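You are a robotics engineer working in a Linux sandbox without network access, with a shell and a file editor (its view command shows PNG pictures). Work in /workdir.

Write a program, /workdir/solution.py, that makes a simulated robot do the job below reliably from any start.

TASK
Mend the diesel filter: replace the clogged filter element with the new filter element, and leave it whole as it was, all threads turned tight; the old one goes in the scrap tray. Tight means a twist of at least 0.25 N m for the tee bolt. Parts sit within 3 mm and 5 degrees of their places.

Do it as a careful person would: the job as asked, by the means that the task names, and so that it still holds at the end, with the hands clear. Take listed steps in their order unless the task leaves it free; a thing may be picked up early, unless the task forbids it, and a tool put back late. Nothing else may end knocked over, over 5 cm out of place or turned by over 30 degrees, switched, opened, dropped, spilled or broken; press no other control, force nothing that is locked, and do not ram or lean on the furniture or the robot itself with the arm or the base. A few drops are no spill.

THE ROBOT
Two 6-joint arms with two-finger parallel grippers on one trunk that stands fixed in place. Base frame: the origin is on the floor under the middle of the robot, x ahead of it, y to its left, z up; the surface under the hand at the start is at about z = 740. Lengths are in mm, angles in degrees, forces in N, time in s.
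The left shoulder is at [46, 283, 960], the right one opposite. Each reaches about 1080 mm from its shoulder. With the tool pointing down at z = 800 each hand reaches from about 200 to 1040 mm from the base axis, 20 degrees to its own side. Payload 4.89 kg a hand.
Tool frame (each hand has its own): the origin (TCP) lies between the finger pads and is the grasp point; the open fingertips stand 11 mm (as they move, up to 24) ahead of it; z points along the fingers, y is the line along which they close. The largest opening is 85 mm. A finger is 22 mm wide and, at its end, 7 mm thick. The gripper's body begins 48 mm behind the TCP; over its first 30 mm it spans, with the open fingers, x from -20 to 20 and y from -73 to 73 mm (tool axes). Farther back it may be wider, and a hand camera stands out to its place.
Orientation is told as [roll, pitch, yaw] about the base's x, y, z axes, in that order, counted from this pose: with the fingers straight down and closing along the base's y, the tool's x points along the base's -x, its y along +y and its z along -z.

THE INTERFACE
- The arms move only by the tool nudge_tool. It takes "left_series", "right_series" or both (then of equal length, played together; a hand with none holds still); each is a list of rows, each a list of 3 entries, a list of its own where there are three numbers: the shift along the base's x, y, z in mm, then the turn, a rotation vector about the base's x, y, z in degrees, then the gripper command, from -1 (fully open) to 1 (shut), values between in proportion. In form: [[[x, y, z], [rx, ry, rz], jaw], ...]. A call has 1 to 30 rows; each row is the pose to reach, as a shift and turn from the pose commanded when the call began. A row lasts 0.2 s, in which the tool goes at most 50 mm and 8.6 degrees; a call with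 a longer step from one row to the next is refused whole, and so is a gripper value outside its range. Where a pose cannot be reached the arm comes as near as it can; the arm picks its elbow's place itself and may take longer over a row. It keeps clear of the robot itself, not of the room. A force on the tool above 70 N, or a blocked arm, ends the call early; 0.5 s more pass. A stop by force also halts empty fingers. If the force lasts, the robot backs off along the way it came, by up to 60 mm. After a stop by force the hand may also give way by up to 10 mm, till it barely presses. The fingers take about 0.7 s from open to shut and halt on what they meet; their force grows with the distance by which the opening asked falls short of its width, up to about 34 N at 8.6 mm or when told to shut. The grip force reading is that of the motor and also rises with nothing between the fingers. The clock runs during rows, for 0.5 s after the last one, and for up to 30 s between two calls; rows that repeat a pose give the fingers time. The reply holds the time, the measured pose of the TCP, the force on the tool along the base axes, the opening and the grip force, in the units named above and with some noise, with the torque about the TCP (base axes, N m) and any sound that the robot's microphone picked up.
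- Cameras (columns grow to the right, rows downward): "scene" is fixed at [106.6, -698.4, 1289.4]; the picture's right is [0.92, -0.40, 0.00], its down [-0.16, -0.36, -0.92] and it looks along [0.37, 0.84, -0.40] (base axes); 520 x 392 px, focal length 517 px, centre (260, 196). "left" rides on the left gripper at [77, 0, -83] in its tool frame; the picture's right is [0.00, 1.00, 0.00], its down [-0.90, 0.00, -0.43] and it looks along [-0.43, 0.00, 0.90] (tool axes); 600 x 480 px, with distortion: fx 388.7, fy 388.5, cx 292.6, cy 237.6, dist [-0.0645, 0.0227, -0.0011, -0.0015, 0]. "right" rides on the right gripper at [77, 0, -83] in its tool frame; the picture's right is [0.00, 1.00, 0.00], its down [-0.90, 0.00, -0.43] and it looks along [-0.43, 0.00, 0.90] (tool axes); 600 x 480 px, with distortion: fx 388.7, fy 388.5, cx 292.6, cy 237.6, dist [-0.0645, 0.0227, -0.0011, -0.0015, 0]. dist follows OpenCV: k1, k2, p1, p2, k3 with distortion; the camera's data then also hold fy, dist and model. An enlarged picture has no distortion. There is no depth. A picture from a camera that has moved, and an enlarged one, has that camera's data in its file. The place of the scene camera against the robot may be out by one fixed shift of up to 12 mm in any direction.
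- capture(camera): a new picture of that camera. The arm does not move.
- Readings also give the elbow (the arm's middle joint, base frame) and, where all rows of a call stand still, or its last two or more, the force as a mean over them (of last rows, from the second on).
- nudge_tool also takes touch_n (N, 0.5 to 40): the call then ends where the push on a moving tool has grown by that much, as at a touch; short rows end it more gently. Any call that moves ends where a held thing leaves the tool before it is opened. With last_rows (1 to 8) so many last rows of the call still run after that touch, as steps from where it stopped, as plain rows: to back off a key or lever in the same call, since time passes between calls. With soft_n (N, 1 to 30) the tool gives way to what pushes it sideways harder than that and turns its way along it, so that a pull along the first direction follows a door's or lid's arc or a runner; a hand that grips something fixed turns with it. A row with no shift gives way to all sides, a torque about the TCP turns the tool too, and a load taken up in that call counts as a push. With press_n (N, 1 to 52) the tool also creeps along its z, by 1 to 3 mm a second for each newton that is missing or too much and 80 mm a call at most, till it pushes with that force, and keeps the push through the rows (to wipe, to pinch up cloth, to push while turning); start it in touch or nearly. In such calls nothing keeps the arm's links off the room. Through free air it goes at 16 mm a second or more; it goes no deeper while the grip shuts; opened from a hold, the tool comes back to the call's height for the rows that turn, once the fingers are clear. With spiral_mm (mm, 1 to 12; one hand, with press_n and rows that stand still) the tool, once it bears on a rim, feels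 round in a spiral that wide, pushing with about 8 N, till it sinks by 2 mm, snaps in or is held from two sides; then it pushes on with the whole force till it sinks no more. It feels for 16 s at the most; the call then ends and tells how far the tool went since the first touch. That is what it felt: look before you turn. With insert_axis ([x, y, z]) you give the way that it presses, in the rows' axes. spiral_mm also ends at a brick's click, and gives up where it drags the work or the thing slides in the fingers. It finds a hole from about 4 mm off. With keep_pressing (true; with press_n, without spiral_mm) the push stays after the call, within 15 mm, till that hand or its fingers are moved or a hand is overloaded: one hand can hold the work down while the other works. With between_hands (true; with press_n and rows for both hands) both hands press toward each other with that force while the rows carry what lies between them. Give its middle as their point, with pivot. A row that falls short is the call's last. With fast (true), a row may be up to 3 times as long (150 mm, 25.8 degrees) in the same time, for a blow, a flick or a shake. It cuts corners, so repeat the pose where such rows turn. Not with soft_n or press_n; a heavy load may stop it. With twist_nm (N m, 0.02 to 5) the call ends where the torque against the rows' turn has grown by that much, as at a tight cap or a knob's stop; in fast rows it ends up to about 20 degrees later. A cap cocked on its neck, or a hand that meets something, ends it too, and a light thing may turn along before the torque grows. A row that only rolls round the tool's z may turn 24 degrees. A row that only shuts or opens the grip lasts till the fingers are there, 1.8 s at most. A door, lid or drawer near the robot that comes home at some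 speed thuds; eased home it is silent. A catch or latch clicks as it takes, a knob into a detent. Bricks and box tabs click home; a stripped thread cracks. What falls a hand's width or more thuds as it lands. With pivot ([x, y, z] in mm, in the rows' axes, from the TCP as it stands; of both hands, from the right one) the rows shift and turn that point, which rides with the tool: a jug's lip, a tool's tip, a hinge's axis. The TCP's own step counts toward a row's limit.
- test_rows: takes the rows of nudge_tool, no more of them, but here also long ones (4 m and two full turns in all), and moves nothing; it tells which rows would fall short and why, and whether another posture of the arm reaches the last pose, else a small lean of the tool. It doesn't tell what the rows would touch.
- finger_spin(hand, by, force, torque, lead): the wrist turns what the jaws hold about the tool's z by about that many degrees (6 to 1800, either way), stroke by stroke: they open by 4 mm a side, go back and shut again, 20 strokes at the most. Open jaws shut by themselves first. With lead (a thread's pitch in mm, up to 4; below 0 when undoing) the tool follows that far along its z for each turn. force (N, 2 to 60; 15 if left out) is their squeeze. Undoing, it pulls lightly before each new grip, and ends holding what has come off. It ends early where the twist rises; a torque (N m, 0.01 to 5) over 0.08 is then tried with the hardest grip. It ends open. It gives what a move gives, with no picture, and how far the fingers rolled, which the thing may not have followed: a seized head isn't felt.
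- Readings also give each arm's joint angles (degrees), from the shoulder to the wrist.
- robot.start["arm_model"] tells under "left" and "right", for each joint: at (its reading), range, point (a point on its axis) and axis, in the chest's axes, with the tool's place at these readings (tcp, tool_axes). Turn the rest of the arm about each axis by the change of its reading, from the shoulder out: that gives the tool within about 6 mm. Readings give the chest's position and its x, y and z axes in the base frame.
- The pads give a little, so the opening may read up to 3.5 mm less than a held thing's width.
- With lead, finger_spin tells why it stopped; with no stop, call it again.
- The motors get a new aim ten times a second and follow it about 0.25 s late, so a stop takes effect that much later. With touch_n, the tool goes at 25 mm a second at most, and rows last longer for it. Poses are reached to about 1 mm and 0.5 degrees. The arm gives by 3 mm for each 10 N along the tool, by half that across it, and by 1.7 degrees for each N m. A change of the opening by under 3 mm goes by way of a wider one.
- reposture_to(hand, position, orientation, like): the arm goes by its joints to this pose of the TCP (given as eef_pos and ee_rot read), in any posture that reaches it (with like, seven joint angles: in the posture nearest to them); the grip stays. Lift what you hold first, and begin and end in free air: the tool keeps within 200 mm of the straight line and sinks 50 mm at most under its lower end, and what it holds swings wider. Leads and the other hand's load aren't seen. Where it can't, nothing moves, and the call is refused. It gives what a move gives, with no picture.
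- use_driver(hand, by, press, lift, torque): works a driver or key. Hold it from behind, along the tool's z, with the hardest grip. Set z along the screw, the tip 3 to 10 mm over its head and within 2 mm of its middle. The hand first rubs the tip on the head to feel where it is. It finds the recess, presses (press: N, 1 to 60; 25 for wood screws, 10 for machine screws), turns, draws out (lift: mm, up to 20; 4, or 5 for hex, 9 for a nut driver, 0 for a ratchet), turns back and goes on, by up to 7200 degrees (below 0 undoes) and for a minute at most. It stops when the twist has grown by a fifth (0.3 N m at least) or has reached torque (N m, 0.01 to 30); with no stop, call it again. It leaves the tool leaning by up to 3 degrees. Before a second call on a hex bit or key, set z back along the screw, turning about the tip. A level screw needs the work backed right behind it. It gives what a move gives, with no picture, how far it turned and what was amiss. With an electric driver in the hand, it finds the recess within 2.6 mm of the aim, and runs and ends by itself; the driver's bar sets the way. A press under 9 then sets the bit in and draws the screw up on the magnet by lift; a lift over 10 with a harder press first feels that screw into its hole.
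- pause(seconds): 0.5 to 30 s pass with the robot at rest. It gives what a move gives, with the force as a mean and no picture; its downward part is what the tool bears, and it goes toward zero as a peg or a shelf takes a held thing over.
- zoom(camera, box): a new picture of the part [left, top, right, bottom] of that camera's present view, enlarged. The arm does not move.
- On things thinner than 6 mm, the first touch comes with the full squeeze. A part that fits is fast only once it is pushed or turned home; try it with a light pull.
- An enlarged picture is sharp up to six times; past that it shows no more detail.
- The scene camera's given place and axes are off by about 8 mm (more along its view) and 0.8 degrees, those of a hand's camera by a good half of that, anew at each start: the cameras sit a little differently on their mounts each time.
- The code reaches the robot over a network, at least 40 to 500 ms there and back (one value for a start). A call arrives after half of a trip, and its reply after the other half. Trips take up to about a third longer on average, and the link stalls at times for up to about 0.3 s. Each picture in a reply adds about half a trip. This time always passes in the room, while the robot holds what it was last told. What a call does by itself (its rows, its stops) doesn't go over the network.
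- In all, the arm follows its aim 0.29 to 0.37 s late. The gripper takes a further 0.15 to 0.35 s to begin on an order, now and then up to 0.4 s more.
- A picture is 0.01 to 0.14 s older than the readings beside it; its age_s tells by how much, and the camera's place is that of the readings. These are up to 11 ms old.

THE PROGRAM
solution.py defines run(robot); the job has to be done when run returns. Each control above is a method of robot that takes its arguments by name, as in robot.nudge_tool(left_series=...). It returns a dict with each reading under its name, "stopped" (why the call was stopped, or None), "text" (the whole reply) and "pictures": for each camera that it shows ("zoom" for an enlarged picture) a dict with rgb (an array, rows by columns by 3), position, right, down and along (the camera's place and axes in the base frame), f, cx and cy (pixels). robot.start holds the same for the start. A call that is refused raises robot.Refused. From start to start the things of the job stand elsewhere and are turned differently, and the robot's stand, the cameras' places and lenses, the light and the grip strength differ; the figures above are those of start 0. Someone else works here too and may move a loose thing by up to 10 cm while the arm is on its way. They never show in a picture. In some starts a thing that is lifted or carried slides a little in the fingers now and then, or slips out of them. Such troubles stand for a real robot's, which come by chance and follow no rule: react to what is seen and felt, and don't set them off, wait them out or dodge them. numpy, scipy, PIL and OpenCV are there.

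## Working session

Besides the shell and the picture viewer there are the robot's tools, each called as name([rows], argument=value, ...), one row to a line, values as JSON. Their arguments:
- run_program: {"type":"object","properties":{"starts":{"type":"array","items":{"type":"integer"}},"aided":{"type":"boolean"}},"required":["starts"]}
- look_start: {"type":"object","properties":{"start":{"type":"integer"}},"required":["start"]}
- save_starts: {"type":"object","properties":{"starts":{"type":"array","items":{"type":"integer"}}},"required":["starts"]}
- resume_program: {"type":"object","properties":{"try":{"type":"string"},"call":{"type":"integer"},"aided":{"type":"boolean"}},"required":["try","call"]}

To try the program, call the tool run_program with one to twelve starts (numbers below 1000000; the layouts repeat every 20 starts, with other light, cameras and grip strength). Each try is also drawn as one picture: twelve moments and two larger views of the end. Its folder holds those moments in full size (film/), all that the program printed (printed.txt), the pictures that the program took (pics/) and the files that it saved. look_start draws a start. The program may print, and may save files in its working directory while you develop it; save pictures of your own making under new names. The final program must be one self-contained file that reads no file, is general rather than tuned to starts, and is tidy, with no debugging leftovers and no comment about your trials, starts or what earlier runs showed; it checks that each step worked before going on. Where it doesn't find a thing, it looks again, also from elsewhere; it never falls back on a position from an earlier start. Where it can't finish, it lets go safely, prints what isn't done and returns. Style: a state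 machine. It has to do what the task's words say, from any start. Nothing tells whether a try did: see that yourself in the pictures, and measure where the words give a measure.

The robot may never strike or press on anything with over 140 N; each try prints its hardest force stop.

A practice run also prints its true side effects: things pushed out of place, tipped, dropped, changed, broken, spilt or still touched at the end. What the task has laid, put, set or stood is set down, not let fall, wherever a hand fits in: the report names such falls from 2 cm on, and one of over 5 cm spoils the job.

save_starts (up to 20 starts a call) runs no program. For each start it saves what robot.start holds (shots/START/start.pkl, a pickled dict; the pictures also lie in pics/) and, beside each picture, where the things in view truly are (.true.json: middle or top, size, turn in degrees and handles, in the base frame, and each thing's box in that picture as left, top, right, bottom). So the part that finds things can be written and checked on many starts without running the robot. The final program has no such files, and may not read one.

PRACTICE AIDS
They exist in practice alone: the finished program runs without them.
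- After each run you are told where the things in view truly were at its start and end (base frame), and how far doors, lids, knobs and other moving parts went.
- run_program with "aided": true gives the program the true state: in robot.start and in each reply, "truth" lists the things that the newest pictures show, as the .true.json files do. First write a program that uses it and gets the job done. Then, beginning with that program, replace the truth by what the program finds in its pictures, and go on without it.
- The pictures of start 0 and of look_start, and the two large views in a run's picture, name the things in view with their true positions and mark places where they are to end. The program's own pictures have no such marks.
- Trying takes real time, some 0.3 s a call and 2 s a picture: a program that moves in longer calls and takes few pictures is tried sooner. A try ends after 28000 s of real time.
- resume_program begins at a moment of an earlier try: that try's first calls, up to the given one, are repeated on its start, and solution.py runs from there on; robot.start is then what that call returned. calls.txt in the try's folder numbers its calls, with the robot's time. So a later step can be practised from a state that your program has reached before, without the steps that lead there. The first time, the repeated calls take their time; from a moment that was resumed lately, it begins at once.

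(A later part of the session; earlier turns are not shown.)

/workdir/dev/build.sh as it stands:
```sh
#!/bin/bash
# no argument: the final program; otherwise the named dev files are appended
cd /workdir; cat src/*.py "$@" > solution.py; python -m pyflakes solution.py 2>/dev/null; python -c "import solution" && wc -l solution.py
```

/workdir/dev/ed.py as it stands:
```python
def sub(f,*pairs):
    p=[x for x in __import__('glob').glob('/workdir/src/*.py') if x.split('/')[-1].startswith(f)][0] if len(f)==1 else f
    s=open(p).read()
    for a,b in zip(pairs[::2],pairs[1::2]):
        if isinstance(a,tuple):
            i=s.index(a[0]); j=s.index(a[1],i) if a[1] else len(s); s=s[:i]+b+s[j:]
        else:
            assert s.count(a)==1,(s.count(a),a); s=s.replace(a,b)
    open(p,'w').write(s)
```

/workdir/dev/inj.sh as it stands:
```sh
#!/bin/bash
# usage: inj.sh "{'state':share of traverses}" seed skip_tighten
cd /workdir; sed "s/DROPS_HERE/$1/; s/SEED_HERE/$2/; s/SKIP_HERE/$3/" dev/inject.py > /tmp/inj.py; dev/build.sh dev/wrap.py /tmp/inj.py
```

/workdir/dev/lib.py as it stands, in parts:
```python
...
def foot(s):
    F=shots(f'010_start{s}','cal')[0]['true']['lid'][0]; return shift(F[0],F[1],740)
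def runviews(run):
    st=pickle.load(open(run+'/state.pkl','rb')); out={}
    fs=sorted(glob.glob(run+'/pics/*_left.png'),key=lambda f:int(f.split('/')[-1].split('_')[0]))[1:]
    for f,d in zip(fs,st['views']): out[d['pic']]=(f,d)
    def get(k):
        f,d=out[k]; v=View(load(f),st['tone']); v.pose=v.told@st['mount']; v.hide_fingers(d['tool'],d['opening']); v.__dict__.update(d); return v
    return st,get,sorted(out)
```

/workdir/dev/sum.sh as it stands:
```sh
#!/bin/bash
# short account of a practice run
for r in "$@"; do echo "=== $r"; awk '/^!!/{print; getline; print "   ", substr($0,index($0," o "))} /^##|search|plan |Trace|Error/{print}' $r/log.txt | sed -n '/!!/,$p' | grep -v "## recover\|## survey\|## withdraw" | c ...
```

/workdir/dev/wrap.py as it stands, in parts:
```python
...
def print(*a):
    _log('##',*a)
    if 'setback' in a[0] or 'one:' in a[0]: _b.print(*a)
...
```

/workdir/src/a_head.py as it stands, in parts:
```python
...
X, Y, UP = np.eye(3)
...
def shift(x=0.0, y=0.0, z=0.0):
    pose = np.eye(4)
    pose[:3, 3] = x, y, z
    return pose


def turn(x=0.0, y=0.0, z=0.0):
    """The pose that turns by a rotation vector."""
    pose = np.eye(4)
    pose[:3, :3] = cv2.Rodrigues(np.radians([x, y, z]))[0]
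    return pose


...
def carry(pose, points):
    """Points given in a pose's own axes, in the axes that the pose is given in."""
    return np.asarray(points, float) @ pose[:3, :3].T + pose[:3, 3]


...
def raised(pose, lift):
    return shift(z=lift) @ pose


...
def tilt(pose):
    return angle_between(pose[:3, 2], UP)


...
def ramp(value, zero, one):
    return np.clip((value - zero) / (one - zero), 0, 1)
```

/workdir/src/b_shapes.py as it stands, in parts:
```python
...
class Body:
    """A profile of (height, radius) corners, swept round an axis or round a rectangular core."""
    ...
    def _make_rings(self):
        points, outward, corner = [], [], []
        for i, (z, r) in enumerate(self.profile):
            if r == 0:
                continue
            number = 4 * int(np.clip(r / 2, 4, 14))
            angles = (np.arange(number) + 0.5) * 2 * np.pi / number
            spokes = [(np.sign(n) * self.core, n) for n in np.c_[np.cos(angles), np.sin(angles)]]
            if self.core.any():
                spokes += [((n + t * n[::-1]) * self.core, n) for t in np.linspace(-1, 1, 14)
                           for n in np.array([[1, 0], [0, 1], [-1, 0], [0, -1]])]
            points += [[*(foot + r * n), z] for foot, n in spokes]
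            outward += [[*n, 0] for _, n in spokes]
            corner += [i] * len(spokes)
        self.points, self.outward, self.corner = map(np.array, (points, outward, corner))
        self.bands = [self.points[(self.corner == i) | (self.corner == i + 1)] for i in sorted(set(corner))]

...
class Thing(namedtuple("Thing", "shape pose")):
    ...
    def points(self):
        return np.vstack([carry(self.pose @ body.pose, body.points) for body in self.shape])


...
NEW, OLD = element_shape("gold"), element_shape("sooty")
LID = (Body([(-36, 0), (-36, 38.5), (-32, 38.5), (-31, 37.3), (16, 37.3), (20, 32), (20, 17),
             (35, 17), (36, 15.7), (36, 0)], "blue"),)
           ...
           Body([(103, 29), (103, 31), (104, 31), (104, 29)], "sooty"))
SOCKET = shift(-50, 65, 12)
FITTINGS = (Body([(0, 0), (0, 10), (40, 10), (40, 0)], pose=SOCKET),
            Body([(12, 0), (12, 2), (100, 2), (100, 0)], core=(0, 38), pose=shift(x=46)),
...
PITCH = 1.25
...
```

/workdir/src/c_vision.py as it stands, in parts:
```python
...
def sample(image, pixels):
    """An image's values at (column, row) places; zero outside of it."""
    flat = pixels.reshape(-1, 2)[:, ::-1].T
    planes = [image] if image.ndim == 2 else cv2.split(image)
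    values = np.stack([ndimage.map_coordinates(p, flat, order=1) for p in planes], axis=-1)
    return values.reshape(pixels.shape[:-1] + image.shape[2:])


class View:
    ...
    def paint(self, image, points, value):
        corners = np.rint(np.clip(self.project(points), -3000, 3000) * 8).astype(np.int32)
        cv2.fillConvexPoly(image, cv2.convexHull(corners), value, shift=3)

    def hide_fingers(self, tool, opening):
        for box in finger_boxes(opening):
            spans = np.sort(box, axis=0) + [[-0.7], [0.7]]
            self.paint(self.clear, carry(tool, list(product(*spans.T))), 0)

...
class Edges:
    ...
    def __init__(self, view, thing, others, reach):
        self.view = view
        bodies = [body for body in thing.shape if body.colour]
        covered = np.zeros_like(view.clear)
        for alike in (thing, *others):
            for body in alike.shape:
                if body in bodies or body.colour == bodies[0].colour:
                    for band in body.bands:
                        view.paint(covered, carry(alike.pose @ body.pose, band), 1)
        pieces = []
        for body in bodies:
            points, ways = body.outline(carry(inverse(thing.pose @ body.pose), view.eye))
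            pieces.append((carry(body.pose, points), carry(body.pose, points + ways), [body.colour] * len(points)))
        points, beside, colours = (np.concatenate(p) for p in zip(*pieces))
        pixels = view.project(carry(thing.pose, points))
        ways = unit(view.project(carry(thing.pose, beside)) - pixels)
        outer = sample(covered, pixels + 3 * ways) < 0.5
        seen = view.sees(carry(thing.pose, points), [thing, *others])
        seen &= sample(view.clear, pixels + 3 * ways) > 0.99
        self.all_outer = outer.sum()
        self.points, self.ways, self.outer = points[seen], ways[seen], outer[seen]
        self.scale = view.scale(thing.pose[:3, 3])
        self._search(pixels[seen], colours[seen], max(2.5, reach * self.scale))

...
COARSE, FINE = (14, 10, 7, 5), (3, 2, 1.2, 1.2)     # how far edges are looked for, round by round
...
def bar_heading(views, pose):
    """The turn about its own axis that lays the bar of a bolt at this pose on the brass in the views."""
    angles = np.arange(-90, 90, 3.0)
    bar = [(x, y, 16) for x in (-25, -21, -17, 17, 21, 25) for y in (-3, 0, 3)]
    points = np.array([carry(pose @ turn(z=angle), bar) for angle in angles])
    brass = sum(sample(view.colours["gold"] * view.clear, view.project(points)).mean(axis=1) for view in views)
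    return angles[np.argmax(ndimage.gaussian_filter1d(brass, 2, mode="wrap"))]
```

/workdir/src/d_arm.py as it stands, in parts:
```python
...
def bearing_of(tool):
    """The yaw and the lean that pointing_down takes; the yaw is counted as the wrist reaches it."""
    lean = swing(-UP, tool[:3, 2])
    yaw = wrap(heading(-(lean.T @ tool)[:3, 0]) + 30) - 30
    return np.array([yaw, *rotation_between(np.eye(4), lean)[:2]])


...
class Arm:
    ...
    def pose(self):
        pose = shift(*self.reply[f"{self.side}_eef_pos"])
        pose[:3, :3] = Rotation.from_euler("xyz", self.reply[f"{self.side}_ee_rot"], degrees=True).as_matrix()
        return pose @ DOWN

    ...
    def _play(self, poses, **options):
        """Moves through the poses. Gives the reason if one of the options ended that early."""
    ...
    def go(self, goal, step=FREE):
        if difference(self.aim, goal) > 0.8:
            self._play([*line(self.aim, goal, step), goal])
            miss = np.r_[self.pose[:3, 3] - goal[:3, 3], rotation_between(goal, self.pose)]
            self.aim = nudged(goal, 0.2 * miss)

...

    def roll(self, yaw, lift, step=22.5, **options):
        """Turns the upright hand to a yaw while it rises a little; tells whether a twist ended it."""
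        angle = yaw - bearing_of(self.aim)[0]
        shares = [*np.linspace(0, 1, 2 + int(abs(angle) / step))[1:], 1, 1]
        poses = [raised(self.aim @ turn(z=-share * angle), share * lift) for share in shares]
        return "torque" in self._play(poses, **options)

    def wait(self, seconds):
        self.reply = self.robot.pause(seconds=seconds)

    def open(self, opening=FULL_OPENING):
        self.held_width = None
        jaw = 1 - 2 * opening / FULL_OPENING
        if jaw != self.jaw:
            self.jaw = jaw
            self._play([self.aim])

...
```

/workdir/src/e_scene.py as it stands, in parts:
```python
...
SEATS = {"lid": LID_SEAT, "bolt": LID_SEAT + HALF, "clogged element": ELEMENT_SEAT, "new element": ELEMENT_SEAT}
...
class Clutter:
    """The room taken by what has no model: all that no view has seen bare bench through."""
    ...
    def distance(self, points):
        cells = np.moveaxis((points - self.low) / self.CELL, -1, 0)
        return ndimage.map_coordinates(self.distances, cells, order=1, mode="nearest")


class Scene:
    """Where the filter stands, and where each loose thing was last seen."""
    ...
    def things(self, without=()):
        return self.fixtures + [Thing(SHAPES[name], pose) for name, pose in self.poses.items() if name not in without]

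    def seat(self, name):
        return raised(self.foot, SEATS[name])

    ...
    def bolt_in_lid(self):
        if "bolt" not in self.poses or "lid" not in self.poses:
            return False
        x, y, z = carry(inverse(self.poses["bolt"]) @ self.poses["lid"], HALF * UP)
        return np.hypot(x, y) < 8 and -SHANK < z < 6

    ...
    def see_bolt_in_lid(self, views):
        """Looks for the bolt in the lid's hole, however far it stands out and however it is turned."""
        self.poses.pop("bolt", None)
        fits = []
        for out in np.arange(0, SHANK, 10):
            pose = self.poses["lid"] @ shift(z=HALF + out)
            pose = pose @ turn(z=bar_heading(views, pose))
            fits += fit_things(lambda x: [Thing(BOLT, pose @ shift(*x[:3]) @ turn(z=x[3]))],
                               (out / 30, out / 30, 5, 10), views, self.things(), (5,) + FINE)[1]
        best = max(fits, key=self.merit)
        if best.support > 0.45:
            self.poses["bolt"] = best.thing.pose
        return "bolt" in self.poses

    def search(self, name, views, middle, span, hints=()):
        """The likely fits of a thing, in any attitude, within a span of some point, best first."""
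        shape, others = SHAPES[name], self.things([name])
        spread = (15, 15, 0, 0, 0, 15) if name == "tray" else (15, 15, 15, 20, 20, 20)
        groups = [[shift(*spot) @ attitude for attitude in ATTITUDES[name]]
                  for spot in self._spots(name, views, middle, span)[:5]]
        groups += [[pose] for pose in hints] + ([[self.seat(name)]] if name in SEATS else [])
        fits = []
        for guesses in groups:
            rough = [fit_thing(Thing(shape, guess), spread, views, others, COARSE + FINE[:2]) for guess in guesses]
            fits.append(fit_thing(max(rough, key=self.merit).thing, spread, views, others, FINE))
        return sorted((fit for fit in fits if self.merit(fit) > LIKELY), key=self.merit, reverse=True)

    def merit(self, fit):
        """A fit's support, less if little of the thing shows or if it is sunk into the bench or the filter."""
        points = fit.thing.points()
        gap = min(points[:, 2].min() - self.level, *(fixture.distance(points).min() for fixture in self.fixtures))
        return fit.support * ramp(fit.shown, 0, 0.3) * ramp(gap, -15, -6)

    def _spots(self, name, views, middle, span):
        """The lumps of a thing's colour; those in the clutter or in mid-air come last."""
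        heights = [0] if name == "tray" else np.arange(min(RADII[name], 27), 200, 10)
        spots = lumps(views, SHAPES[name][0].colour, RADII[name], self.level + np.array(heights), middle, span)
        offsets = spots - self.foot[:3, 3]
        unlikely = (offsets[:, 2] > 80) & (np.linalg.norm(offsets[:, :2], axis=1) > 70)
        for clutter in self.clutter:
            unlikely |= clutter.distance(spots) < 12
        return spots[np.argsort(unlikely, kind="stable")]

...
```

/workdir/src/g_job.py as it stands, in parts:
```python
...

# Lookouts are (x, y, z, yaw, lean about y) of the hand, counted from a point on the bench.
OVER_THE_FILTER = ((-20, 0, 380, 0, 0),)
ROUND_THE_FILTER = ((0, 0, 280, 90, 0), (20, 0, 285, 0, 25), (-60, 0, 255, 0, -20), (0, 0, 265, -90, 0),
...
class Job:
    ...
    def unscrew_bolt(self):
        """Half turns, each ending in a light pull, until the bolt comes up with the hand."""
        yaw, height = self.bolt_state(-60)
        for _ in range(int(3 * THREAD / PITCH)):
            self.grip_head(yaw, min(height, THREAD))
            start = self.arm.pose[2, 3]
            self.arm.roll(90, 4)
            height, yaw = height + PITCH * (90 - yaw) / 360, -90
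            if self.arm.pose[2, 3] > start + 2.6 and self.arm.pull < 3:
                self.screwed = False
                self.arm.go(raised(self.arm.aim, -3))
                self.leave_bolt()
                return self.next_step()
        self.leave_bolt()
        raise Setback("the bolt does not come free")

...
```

```bash
cd /workdir && sed -n '/## unscrew/,/## set lid/p' runs/018_start0/log.txt | grep "90.[0-9]\] F\|89.[0-9]\] F" | grep -v "o 70\|o 69\|-90.[0-9]\] F\|-89.[0-9]\] F" | cut -c1-150 | sed -n '1,3p;11,14p'; cat > /tmp/e.py <<'EOF'
exec(open('dev/ed.py').read())
sub('b',('LID = (Body','BOLT = '),'''LID = (Body([(-36, 35), (-36, 38.5), (-32, 38.5), (-31, 37.3), (16, 37.3), (20, 32), (20, 17),
             (35, 17), (36, 15.7), (36, 5), (14, 5), (14, 35)], "blue"),)
''','''        return np.vstack([carry(self.pose @ body.pose, body.points) for body in self.shape])''',
'''        """Points on the rims of its bodies, and more of them between."""
        return np.vstack([carry(self.pose @ body.pose, body.skin) for body in self.shape])''',
'''        self.bands = ''','''        sides = self.sides[self.corner]
        halfway = self.points + (sides[:, :1] * UP + sides[:, 1:] * self.outward) / 2
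        self.skin = np.vstack([self.points, halfway[sides[:, 0] > 20]])
        self.bands = ''','SOCKET = shift(-50, 65, 12)','SOCKET = shift(-50, 65, 14)',
'Body([(0, 0), (0, 10), (40, 10), (40, 0)], pose=SOCKET)','Body([(-2, 0), (-2, 10), (38, 10), (38, 5.5), (0, 5.5), (0, 0)], "gold", pose=SOCKET)')
sub('c','''        for alike in (thing, *others):
            for body in alike.shape:
                if body in bodies or body.colour == bodies[0].colour:
                    for band in body.bands:
                        view.paint(covered, carry(alike.pose @ body.pose, band), 1)
''','''        for other in others:
            view.paint_bodies(covered, other.pose, [b for b in other.shape if b.colour == bodies[0].colour], -1)
        view.paint_bodies(covered, thing.pose, bodies, 1)
''','''        outer = sample(covered, pixels + 3 * ways) < 0.5
''','''        behind = sample(covered, pixels + 3 * ways)
        outer = abs(behind) < 0.5       # against neither the thing itself nor another of its colour
''','self.all_outer = outer.sum()','self.all_outer = (behind < 0.5).sum()',
'''    def hide_fingers''','''    def paint_bodies(self, image, pose, bodies, value):
        for body in bodies:
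            for band in body.bands:
                self.paint(image, carry(pose @ body.pose, band), value)

    def hide_fingers''')
sub('d',('    def roll','    def wait'),'''    def roll(self, yaw, lift, step=22.5, first=0.0, **options):
        """Turns the upright hand to a yaw, rising by first before that and by lift meanwhile. Tells
        whether a twist ended it."""
        angle = yaw - bearing_of(self.aim)[0]
        shares = [0, 0] * bool(first) + [*np.linspace(0, 1, 2 + int(abs(angle) / step))[1:], 1, 1]
        poses = [raised(self.aim @ turn(z=-share * angle), first + share * lift) for share in shares]
        return "torque" in self._play(poses, **options)

''')
sub('e','''        self.poses.pop("bolt", None)
        fits = []''','''        if self.bolt_in_lid():
            del self.poses["bolt"]
        fits = []''','views, self.things(), (5,) + FINE)[1]','views, self.things(["bolt"]), (5,) + FINE)[1]',
'''        return "bolt" in self.poses
''','''        return self.bolt_in_lid()
''',('    def merit','        return fit.support'),'''    def merit(self, fit):
        """A fit's support, less if little of the thing shows or if it is sunk into something."""
        points = fit.thing.points()
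        gap = min(points[:, 2].min() - self.level,
                  *(other.distance(points).min() for other in self.things() if other.shape is not fit.thing.shape))
''','ramp(fit.shown, 0, 0.3) * ramp(gap, -15, -6)','ramp(fit.shown, 0, 0.4) * ramp(gap, -12, -5)',
'''        groups += [[pose] for pose in hints] + ([[self.seat(name)]] if name in SEATS else [])
''','''        groups += [[pose] for pose in (*hints, *self._holders(name, views))]
''','''    def _spots(''','''    def _holders(self, name, views):
        """The poses in which the filter itself would hold a thing."""
        if name == "bolt":
            return [self.socket @ turn(z=bar_heading(views, self.socket))]
        return [self.seat(name)] if name in SEATS else []

    def _spots(''')
sub('g','''        """Half turns, each ending in a light pull, until''','''        """Half turns under a light pull, until''','''            self.arm.roll(90, 4)
            height, yaw = height + PITCH * (90 - yaw) / 360, -90
            if self.arm.pose[2, 3] > start + 2.6 and self.arm.pull < 3:
                self.screwed = False
                self.arm.go(raised(self.arm.aim, -3))''','''            if self.arm.roll(90, 2, first=2.5, twist_nm=SEIZED):
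                break
            height, yaw = height + PITCH * (90 - yaw) / 360, -90
            if self.arm.pose[2, 3] > start + 3 and self.arm.pull < 3:
                self.screwed = False
                self.arm.go(raised(self.arm.aim, -3.5))''','''
# Lookouts are''','''SEIZED = 2.0                # N m: a bolt that takes more is not forced

# Lookouts are''')
EOF
python /tmp/e.py; cat > /tmp/t.py <<'EOF'
exec(open('dev/lib.py').read())
def scene_at(run,k):
    st,get,keys=runviews(run); sc=Scene(st['foot']); sc.poses=dict(get(15).poses)
    sc.clutter=[Clutter([get(i) for i in range(2,11)],sc.foot,sc.things())]; sc.poses=dict(get(k).poses); return sc,get
for run,name,kss in (('021_start5','bolt',[(40,41,42),(43,44),(45,46)]),('021_start5','lid',[(40,41,42)]),('019_start3','clogged element',[(22,23,24),(25,26)]),('019_start4','clogged element',[(24,25,26)])):
  for ks in kss:
    sc,get=scene_at('runs/'+run,ks[0]); vs=[get(k) for k in ks]; t=time.process_time()
    r=sc.search(name,vs,*((sc.foot[:3,3],450) if len(ks)==3 else (vs[0].tool[:3,3],30)))
    print(run,ks,vs[-1].true[name],[(f.thing.pose[:3,3].round(),round(tilt(f.thing.pose)),round(f.support,2),round(sc.merit(f),2)) for f in r],round(time.process_time()-t))
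EOF
python /tmp/t.py | sed 's/np.float64//g; s/array//g'; dev/inj.sh "{'set lid aside':0.0,'put lid on':-1}" 0 True
```

```text
55 101.3 10  [470.0, 90.0, 944.7] [0.1, -0.2, 90.4] F [2.68, 2.13, -5.23] T -0.02 o 22.0   bolt[470, 90, 888]y90t0
59 111.6 11  [470.0, 90.0, 945.0] [0.1, -0.2, 90.2] F [2.43, 2.28, -8.94] T -0.05 o 21.9   bolt[470, 90, 888]y-89t0
63 122.1 11  [469.9, 90.4, 945.9] [0.0, -0.3, 90.3] F [2.34, 1.93, -6.56] T -0.03 o 21.9   bolt[470, 90, 889]y91t0
95 206.6 11  [470.1, 90.6, 950.9] [-0.1, -0.2, 90.3] F [1.96, 2.5, -6.95] T -0.03 o 22.0   bolt[470, 90, 894]y92t0
99 216.9 11  [470.0, 90.5, 950.7] [0.0, -0.1, 90.2] F [2.21, 2.09, -7.9] T -0.05 o 21.9   bolt[470, 90, 895]y-87t0
103 227.5 11  [469.8, 89.7, 954.7] [0.1, -0.2, 90.0] F [-0.21, 0.12, -1.59] T 0.02 o 22.1   bolt[470, 89, 899]y93t0
104 229.1 4  [469.8, 90.1, 951.4] [0.1, -0.2, 90.0] F [0.8, 0.8, -0.9] T -0.02 o 22.1   bolt[470, 90, 896]y92t0
021_start5 (40, 41, 42) ([520.0, 258.0, 807.0], -64.0, 3) [(([519., 259., 837.]), 5, (0.71), (0.71))] 11
021_start5 (43, 44) ([520.0, 258.0, 807.0], -64.0, 3) [(([518., 259., 837.]), 5, (0.8), (0.8))] 3
021_start5 (45, 46) ([520.0, 258.0, 807.0], -64.0, 3) [(([516., 258., 837.]), 12, (0.65), (0.65))] 3
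021_start5 (40, 41, 42) ([570.0, 369.0, 776.0], -89.0, 0) [(([570., 369., 777.]), 1, (0.97), (0.97))] 12
019_start3 (22, 23, 24) ([570.0, 90.0, 856.0], -89.0, 0) [(([570.,  90., 857.]), 2, (0.91), (0.91)), (([570.,  90., 857.]), 2, (0.91), (0.91)), (([ 825., -159.,  818.]), 94, (0.55), (0.54)), (([ 848., -172.,  800.]), 25, (0.63), (0.51)), (([ 619., -236.,  808.]), 114, (0.51), (0.51))] 6
019_start3 (25, 26) ([570.0, 90.0, 856.0], -89.0, 0) [(([571.,  91., 857.]), 1, (0.9), (0.9)), (([571.,  91., 857.]), 1, (0.88), (0.88))] 1
019_start4 (24, 25, 26) ([320.0, -32.0, 780.0], -91.0, 0) [(([319., -32., 782.]), 0, (0.97), (0.97)), (([816., -47., 765.]), 92, (0.52), (0.49)), (([349., -49., 766.]), 90, (0.4), (0.4))] 5
1440 solution.py
```

run_program(starts=[3,10,14], aided=true)

```text
start 3: the program ran to its end; ended at 720 s after 319 calls; force stops 0; side effects: none; picture: runs/022_start3/film.png
truly, at the start (base frame, mm): new filter element middle [668.0, 41.0, 776.0], turned -158.0 degrees; filter lid middle [570.0, 90.0, 880.0], turned -90.0 degrees; tee bolt middle [570.0, 90.0, 887.0], turned -90.0 degrees; scrap tray top [420.0, -65.0, 744.0], turned -90.0 degrees; feeder arm middle [409.0, 383.0, 773.0], turned -70.0 degrees; yellow plug middle [548.0, -187.0, 748.0], turned -90.0 degrees; drive shaft middle [405.0, 468.0, 802.0], turned -90.0 degrees; yellow plug middle [548.0, -283.0, 748.0], turned -90.0 degrees; yellow lead middle [435.0, -235.0, 743.0]; red plug middle [548.0, -352.0, 748.0], turned -90.0 degrees; top nut middle [515.0, 425.0, 750.0], turned -90.0 degrees
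truly, at the end (base frame, mm): new filter element middle [570.0, 90.0, 856.0], turned -158.0 degrees; filter lid middle [571.0, -91.0, 776.0], turned -91.0 degrees; tee bolt middle [374.0, 137.0, 751.0], turned -174.0 degrees; clogged filter element middle [420.0, -65.0, 780.0], turned -94.0 degrees; scrap tray top [420.0, -65.0, 744.0], turned -90.0 degrees; drive shaft middle [405.0, 468.0, 802.0], turned -90.0 degrees; thrust washer middle [405.0, 540.0, 764.0], turned -90.0 degrees; feeder arm middle [409.0, 383.0, 773.0], turned -70.0 degrees; parts block middle [405.0, 465.0, 763.0], turned -90.0 degrees; top nut middle [515.0, 425.0, 750.0], turned -90.0 degrees; winch gear middle [395.0, 650.0, 747.0], turned -90.0 degrees; red plug middle [548.0, -448.0, 748.0], turned -90.0 degrees; red lead middle [435.0, -400.0, 743.0]; jaw crown middle [625.0, 425.0, 750.0], turned -90.0 degrees; roller bearing middle [480.0, 720.0, 752.0], turned -90.0 degrees
  setback: the part slipped out of the fingers
  setback: the part slipped out of the fingers
  setback: the part slipped out of the fingers
  setback: the bolt is not to be seen
  setback: the bolt is not to be seen
  setback: the bolt is not to be seen
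  setback: the bolt is not to be seen
Not done: the lid is not back on; the tee bolt has not been tightened

start 10: the program ran to its end; ended at 657 s after 268 calls; force stops 0; side effects: none; picture: runs/022_start10/film.png
truly, at the start (base frame, mm): new filter element middle [465.0, -121.0, 776.0], turned 107.0 degrees; filter lid middle [470.0, 90.0, 880.0], turned -90.0 degrees; tee bolt middle [470.0, 90.0, 887.0], turned -90.0 degrees; scrap tray top [320.0, -65.0, 744.0], turned -90.0 degrees; leaflet middle [687.0, 81.0, 873.0], turned -91.0 degrees; wiring chart middle [726.0, -400.0, 873.0], turned -90.0 degrees; jaw crown middle [525.0, 425.0, 750.0], turned -90.0 degrees; top nut middle [415.0, 425.0, 750.0], turned -90.0 degrees; yellow plug middle [448.0, -187.0, 748.0], turned -90.0 degrees; yellow plug middle [448.0, -283.0, 748.0], turned -90.0 degrees; red plug middle [448.0, -352.0, 748.0], turned -90.0 degrees
truly, at the end (base frame, mm): filter lid middle [469.0, 90.0, 880.0], turned -77.0 degrees; tee bolt middle [470.0, 90.0, 895.0], turned -76.0 degrees; clogged filter element middle [320.0, -66.0, 780.0], turned -89.0 degrees; scrap tray top [320.0, -65.0, 744.0], turned -90.0 degrees; leaflet middle [687.0, 81.0, 873.0], turned -91.0 degrees; red plug middle [448.0, -448.0, 748.0], turned -90.0 degrees; red plug middle [448.0, -352.0, 748.0], turned -90.0 degrees; scrap tray middle [320.0, -65.0, 752.0], turned -90.0 degrees; wiring chart middle [726.0, -400.0, 873.0], turned -90.0 degrees
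  setback: the part slipped out of the fingers
  setback: the part slipped out of the fingers
Done: the filter is mended.

start 14: the program ran to its end; ended at 580 s after 260 calls; force stops 0; side effects: none; picture: runs/022_start14/film.png
truly, at the start (base frame, mm): new filter element middle [467.0, -71.0, 776.0], turned -112.0 degrees; filter lid middle [470.0, 90.0, 880.0], turned -90.0 degrees; tee bolt middle [470.0, 90.0, 887.0], turned -90.0 degrees; scrap tray top [320.0, -65.0, 744.0], turned -90.0 degrees; leaflet middle [693.0, 85.0, 873.0], turned -98.0 degrees; jaw crown middle [525.0, 425.0, 750.0], turned -90.0 degrees; leaflet middle [714.0, 595.0, 873.0], turned -90.0 degrees; yellow plug middle [448.0, -187.0, 748.0], turned -90.0 degrees; yellow plug middle [448.0, -283.0, 748.0], turned -90.0 degrees
truly, at the end (base frame, mm): filter lid middle [469.0, 90.0, 880.0], turned -90.0 degrees; tee bolt middle [470.0, 90.0, 895.0], turned -94.0 degrees; clogged filter element middle [320.0, -66.0, 780.0], turned -90.0 degrees; scrap tray top [320.0, -65.0, 744.0], turned -90.0 degrees; leaflet middle [693.0, 85.0, 873.0], turned -98.0 degrees; red plug middle [448.0, -448.0, 748.0], turned -90.0 degrees; red plug middle [448.0, -352.0, 748.0], turned -90.0 degrees; wiring chart middle [726.0, -400.0, 873.0], turned -90.0 degrees; red lead middle [335.0, -400.0, 743.0]; scrap tray middle [320.0, -65.0, 752.0], turned -90.0 degrees
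  setback: the part slipped out of the fingers
  setback: the part slipped out of the fingers
Done: the filter is mended.
```

```bash
cd /workdir; dev/sum.sh runs/022_* | grep -v "plan (21\|plan (44"; for s in 3 10 14; do grep "twist_nm': 2" runs/022_start$s/log.txt | cut -c1-190 | sed -n '1p;5p;12,$p'; done
```

```text
=== runs/022_start10
!! drop injected at row 2 of 7 [0.0, 0.0, 31.0]
     o 0.0   lid[468, 88, 884]y-89t6 bolt[470, 90, 895]y91t0
##   setback: the part slipped out of the fingers
    search lid [468.3, 87.6, 884.5] tilt 5.8 yaw -19 err [0.3, -0.4, 0.5] true tilt 6 0.93/0.83 [0.93] (16.2s)
    search lid [468.7, 87.6, 884.0] tilt 5.7 yaw -81 err [0.7, -0.4, -0.0] true tilt 6 0.91/0.91 [0.9, 0.89] (2.4s)
## unscrew bolt
## set lid aside
## scrap clogged element
## fit new element
## put lid on
!! bolt catch injected
     o 21.6   lid[472, 271, 776]y-86t0 bolt[473, 273, 931]y-80t2
##   setback: the part slipped out of the fingers
    plan (27, 0, 22, 70) pick [-64.0, 0.0, 0.0] put [-64.0, 2.0, 1.0] at [420.1, 154.5, 836.5] (0.0s)
## put lid on
## put bolt in
    plan (27, 0, 22, 70) pick [-78.0, 0.0, 0.0] put [-78.0, 0.0, 0.0] at [470.2, 89.6, 924.5] (0.1s)
## tighten bolt
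## Done: the filter is mended.
=== runs/022_start14
!! drop injected at row 0 of 7 [0.0, 0.0, 5.0]
     o 0.2   lid[470, 89, 880]y-91t0 bolt[470, 90, 895]y84t0
##   setback: the part slipped out of the fingers
## unscrew bolt
## set lid aside
## scrap clogged element
## fit new element
## put lid on
!! bolt catch injected
     o 21.6   lid[472, 268, 776]y-90t0 bolt[470, 268, 930]y-90t0
##   setback: the part slipped out of the fingers
    plan (27, 0, 22, 70) pick [-75.0, 0.0, 0.0] put [-75.0, 1.0, 0.0] at [419.6, 155.1, 836.2] (0.0s)
## put lid on
## put bolt in
    plan (27, 0, 22, 70) pick [88.0, 0.0, 0.0] put [88.0, 0.0, 0.0] at [469.6, 90.1, 924.2] (0.1s)
## tighten bolt
## Done: the filter is mended.
=== runs/022_start3
!! drop injected at row 2 of 7 [0.0, 0.0, 31.0]
     o 0.3   lid[570, 91, 880]y-91t0 bolt[570, 90, 895]y90t0
##   setback: the part slipped out of the fingers
## unscrew bolt
## set lid aside
## scrap clogged element
## fit new element
## put lid on
!! bolt catch injected
     o 21.4   lid[571, -91, 776]y-91t0 bolt[571, -90, 930]y-88t0
##   setback: the part slipped out of the fingers
    plan (27, 0, 22, 70) pick [-75.0, 0.0, 0.0] put [-75.0, -0.0, -0.0] at [520.6, 155.0, 836.0] (0.0s)
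##   setback: the part slipped out of the fingers
    search bolt [533.3, 113.2, 779.5] tilt 87.0 yaw 16 err [159.3, -23.8, 28.5] true tilt 90 0.35/0.83 [] (12.3s)
    search bolt [537.8, 125.2, 758.0] tilt 75.5 yaw 69 err [163.8, -11.8, 7.0] true tilt 90 0.40/0.51 [0.34] (3.9s)
    search bolt NONE (20.6s)
##   setback: the bolt is not to be seen
    search bolt [535.5, 115.2, 779.3] tilt 85.6 yaw 12 err [161.5, -21.8, 28.3] true tilt 90 0.43/0.83 [] (11.3s)
    search bolt NONE (3.8s)
    search bolt [531.9, 116.4, 782.6] tilt 86.6 yaw 32 err [157.9, -20.6, 31.6] true tilt 90 0.33/0.46 [] (22.4s)
    search bolt [538.4, 119.5, 771.4] tilt 84.6 yaw 150 err [164.4, -17.5, 20.4] true tilt 90 0.45/0.59 [] (2.7s)
##   setback: the bolt is not to be seen
    search bolt NONE (11.6s)
    search bolt NONE (20.9s)
##   setback: the bolt is not to be seen
    search bolt [550.2, 83.4, 865.6] tilt 42.1 yaw -6 err [176.2, -53.6, 114.6] true tilt 90 0.38/0.42 [0.38] (11.3s)
    search bolt NONE (3.2s)
    search bolt [540.8, 121.6, 771.9] tilt 84.2 yaw 147 err [166.8, -15.4, 20.9] true tilt 90 0.42/0.56 [0.37] (3.8s)
    search bolt NONE (21.8s)
##   setback: the bolt is not to be seen
## Not done: the lid is not back on; the tee bolt has not been tightened
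47 85.0 13 {'twist_nm': 2.0} [569.9, 89.7, 945.2] [0.0, 0.0, 89.8] F [0.16, -0.6, -12.01] T 0.0 o 21.9   bolt[570, 90, 888]y90t0
63 128.0 13 {'twist_nm': 2.0} [570.2, 90.3, 947.0] [-0.1, 0.1, 90.1] F [-0.67, 0.0, -12.41] T 0.04 o 21.8   bolt[570, 90, 890]y90t0
91 203.2 13 {'twist_nm': 2.0} [570.0, 90.4, 951.1] [0.0, -0.3, 90.2] F [-0.56, 2.87, -12.24] T -0.05 o 22.0   bolt[570, 90, 894]y-90t0
95 214.0 13 {'twist_nm': 2.0} [570.5, 89.6, 954.5] [-0.1, -0.1, 90.0] F [-0.12, -0.28, -1.44] T 0.02 o 22.1   bolt[571, 90, 898]y90t0
127 278.9 13 {'twist_nm': 2.0} [570.6, 90.0, 954.7] [0.2, 0.1, 90.2] F [-0.01, 0.41, -1.39] T 0.03 o 21.8   lid[570, 90, 880]y-90t0 bolt[570, 90, 898]y-88t0
46 93.4 13 {'twist_nm': 2.0} [470.0, 90.3, 945.6] [0.0, 0.0, 90.2] F [-1.57, 2.64, -11.47] T -0.02 o 22.1   bolt[470, 90, 888]y90t0
62 139.2 13 {'twist_nm': 2.0} [469.8, 90.1, 947.2] [0.0, 0.0, 90.4] F [2.71, 0.99, -12.94] T -0.06 o 21.8   bolt[470, 90, 890]y90t0
90 218.6 13 {'twist_nm': 2.0} [470.1, 91.0, 952.6] [0.0, -0.2, 90.1] F [2.0, 2.5, -10.42] T -0.05 o 22.1   bolt[470, 90, 894]y-89t0
94 229.6 13 {'twist_nm': 2.0} [469.6, 89.7, 955.9] [0.2, -0.1, 90.0] F [0.34, -0.28, -1.3] T -0.01 o 21.8   bolt[469, 90, 899]y91t0
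131 326.7 13 {'twist_nm': 2.0} [470.5, 89.6, 954.2] [0.0, 0.2, 90.0] F [-0.09, 1.01, -1.09] T -0.06 o 21.6   lid[469, 87, 884]y-89t6 bolt[470, 89, 898]y-83t0
46 93.2 12 {'twist_nm': 2.0} [469.9, 90.5, 944.5] [0.0, -0.2, 90.2] F [0.89, 3.97, -11.77] T -0.04 o 22.2   bolt[470, 90, 888]y90t0
62 138.7 13 {'twist_nm': 2.0} [470.1, 90.4, 947.9] [0.2, -0.1, 89.8] F [0.67, -0.08, -11.93] T -0.02 o 22.0   bolt[470, 90, 890]y90t0
90 217.4 13 {'twist_nm': 2.0} [470.1, 91.0, 952.2] [0.0, -0.3, 89.9] F [1.32, 3.43, -7.08] T -0.03 o 22.1   bolt[470, 90, 894]y-90t0
94 228.5 13 {'twist_nm': 2.0} [469.8, 89.4, 955.5] [0.2, -0.1, 90.1] F [0.06, -0.17, -1.48] T 0.03 o 22.1   lid[470, 89, 880]y-90t0 bolt[470, 89, 899]y90t0
125 293.3 13 {'twist_nm': 2.0} [469.6, 90.1, 955.3] [0.1, 0.0, 90.0] F [0.0, -0.02, -1.23] T 0.01 o 21.7   lid[470, 90, 880]y-91t0 bolt[470, 90, 898]y-90t0
```

```bash
cd /workdir && ls && ls src dev && wc -l src/* && cat dev/build.sh && cat dev/wrap.py
```

```text
dev
pics
runs
shots
solution.py
src
start0
view
dev:
base.py
build.sh
cam.py
clut.py
data.py
draw.py
ed.py
inj.sh
inject.py
lib.py
mont.py
mounts.pkl
mounts2.pkl
probe.py
slides.py
sum.sh
t_a.py
t_cal.py
t_cal2.py
t_col.py
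t_hand.py
t_hb.py
t_held.py
t_prof.py
t_see.py
t_start.py
t_tray.py
wrap.py

src:
a_head.py
b_shapes.py
c_vision.py
d_arm.py
e_scene.py
f_hand.py
g_job.py
  103 src/a_head.py
  158 src/b_shapes.py
  250 src/c_vision.py
  138 src/d_arm.py
  182 src/e_scene.py
  204 src/f_hand.py
  305 src/g_job.py
 1340 total
#!/bin/bash
# no argument: the final program; otherwise the named dev files are appended
cd /workdir; cat src/*.py "$@" > solution.py; python -m pyflakes solution.py 2>/dev/null; python -c "import solution" && wc -l solution.py


# ======== practice wrapper: logs calls, fits and (when aided) the truth; never part of the final program
import json as _json, time as _time, pickle as _pickle, builtins as _b, traceback as _tb
_KEYS={'tee bolt':'bolt','filter lid':'lid','new filter element':'new element','clogged filter element':'clogged element','scrap tray':'tray'}
_T={}; _S={'n':0,'pics':0,'job':None}
def _log(*a):
    with open('log.txt','a') as f: _b.print(*a,file=f)
def print(*a):
    _log('##',*a)
    if 'setback' in a[0] or 'one:' in a[0]: _b.print(*a)
def _r(v,k=1): return np.round(np.asarray(v,float),k).tolist()
class _Robot:
    def __init__(s,r): s.r=r; s.start=r.start; s.Refused=r.Refused; s.truth(r.start)
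    def truth(s,r):
        ch=[]
        for o in r.get('truth',()):
            if o['name'] in _KEYS and 'centre' in o:
                k=_KEYS[o['name']]; v=(o['centre'],o['yaw'],o['tilt'])
                if _T.get(k)!=v: ch.append(f"{k[:4]}{[int(x) for x in v[0]]}y{v[1]:.0f}t{v[2]}")
                _T[k]=v
        return ' '.join(ch)
    def __getattr__(s,name):
        def call(**kw):
            if name=='nudge_tool' and '_inject' in globals(): kw=_inject(s.r,kw) or kw
            r=getattr(s.r,name)(**kw); _S['n']+=1; t=s.truth(r)
            if name=='nudge_tool' and 'left_series' in kw:
                o={k:v for k,v in kw.items() if 'series' not in k}
                _log(_S['n'],r['time'],len(kw['left_series']),o or '',r['left_eef_pos'],r['left_ee_rot'],'F',r.get('left_mean force',r['left_ft_force']),'T',r['left_wrist_torque'][2],'o',r['left_opening'],(r['stopped'] or '')[28:60],r.get('heard',''),t)
            elif name=='capture': _S['pics']+=1; _log(_S['n'],'picture',_S['pics'],t)
            else: _log(_S['n'],name,r['text'][:100] if name=='test_rows' else '',t)
            return r
        return call
def _err(name,pose):
    c=carry(pose,(0,0,-29 if name=='bolt' else 12 if name=='tray' else 0))
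    return f"{name} {_r(c)} tilt {tilt(pose):.1f} yaw {heading(pose[:3,0]):.0f}"+(f" err {_r(c-_T[name][0])} true tilt {_T[name][2]}" if name in _T else '')
def _after(cls,meth,f):
    old=getattr(cls,meth)
    def new(self,*a,**k):
        t=_time.process_time(); r=old(self,*a,**k); _log('   ',meth,f(self,r,*a),f'({_time.process_time()-t:.1f}s)'); return r
    new.__name__=meth; setattr(cls,meth,new)
_ft=fit_things; _last=[]; _last9=[]
def fit_things(*a,**k):
    r=_ft(*a,**k); _last.append(r); del _last[:-2]; _last9.append(r); del _last9[:-9]; return r
_sup=lambda: ' '.join(f'{f.support:.2f}/{f.shown:.2f}' for r in _last for f in r[1])
_after(Scene,'confirm',lambda s,r,name,*a:(_err(name,s.poses[name]) if r else name+' NOT THERE')+' '+_sup())
_after(Scene,'search',lambda s,r,name,*a:(_err(name,r[0].thing.pose)+f' {r[0].support:.2f}/{r[0].shown:.2f} '+str(_r([f.support for f in r[1:]],2)) if r else name+' NONE'))
_after(Scene,'see_bolt_in_lid',lambda s,r,*a:(_err('bolt',s.poses['bolt']) if r else 'NOT THERE')+f" {max(f.support for r in _last9 for f in r[1]):.2f}")
_after(Hand,'_check_load',lambda s,r,name,*a:_err(name,s.arm.pose@s.load[name])+' '+_sup()+str([_r(x[0]) for x in _last]))
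_after(Hand,'plan',lambda s,r,name,*a:f"{r.grip[:4]} pick {_r(bearing_of(s.pose_of(name)@r.grasp),0)} put {_r(bearing_of(r.target@r.grasp),0)} at {_r(r.target[:3,3])}")
_after(Job,'inspect',lambda s,r,*a:_err('lid',s.scene.poses['lid']))
_after(Job,'measure_filter',lambda s,r,*a:f"{r} {_r(_last[-1][0])} {_sup()} "+(_err('lid',s.scene.poses['lid']) if r else ''))
_views=[]; _look=Hand.look
def _look2(s):
    v=_look(s); _views.append(dict(n=_S['n'],pic=_S['pics'],tool=s.arm.pose,opening=s.arm.opening,true=dict(_T),poses=dict(s.scene.poses) if s.scene else {},load=dict(s.load))); return v
Hand.look=_look2
def run(robot):
    Job.MOST_SETBACKS=3
    job=_S['job']=Job(_Robot(robot))
    try: job.run()
    except Exception: _log(_tb.format_exc()); raise
    finally:
        _pickle.dump(dict(views=_views,mount=job.hand.mount,tone=job.hand.bench_tone,foot=job.scene and job.scene.foot,clutter=job.scene and job.scene.clutter and (job.scene.clutter[0].heights,job.scene.clutter[0].bare)),open('state.pkl','wb'))
```

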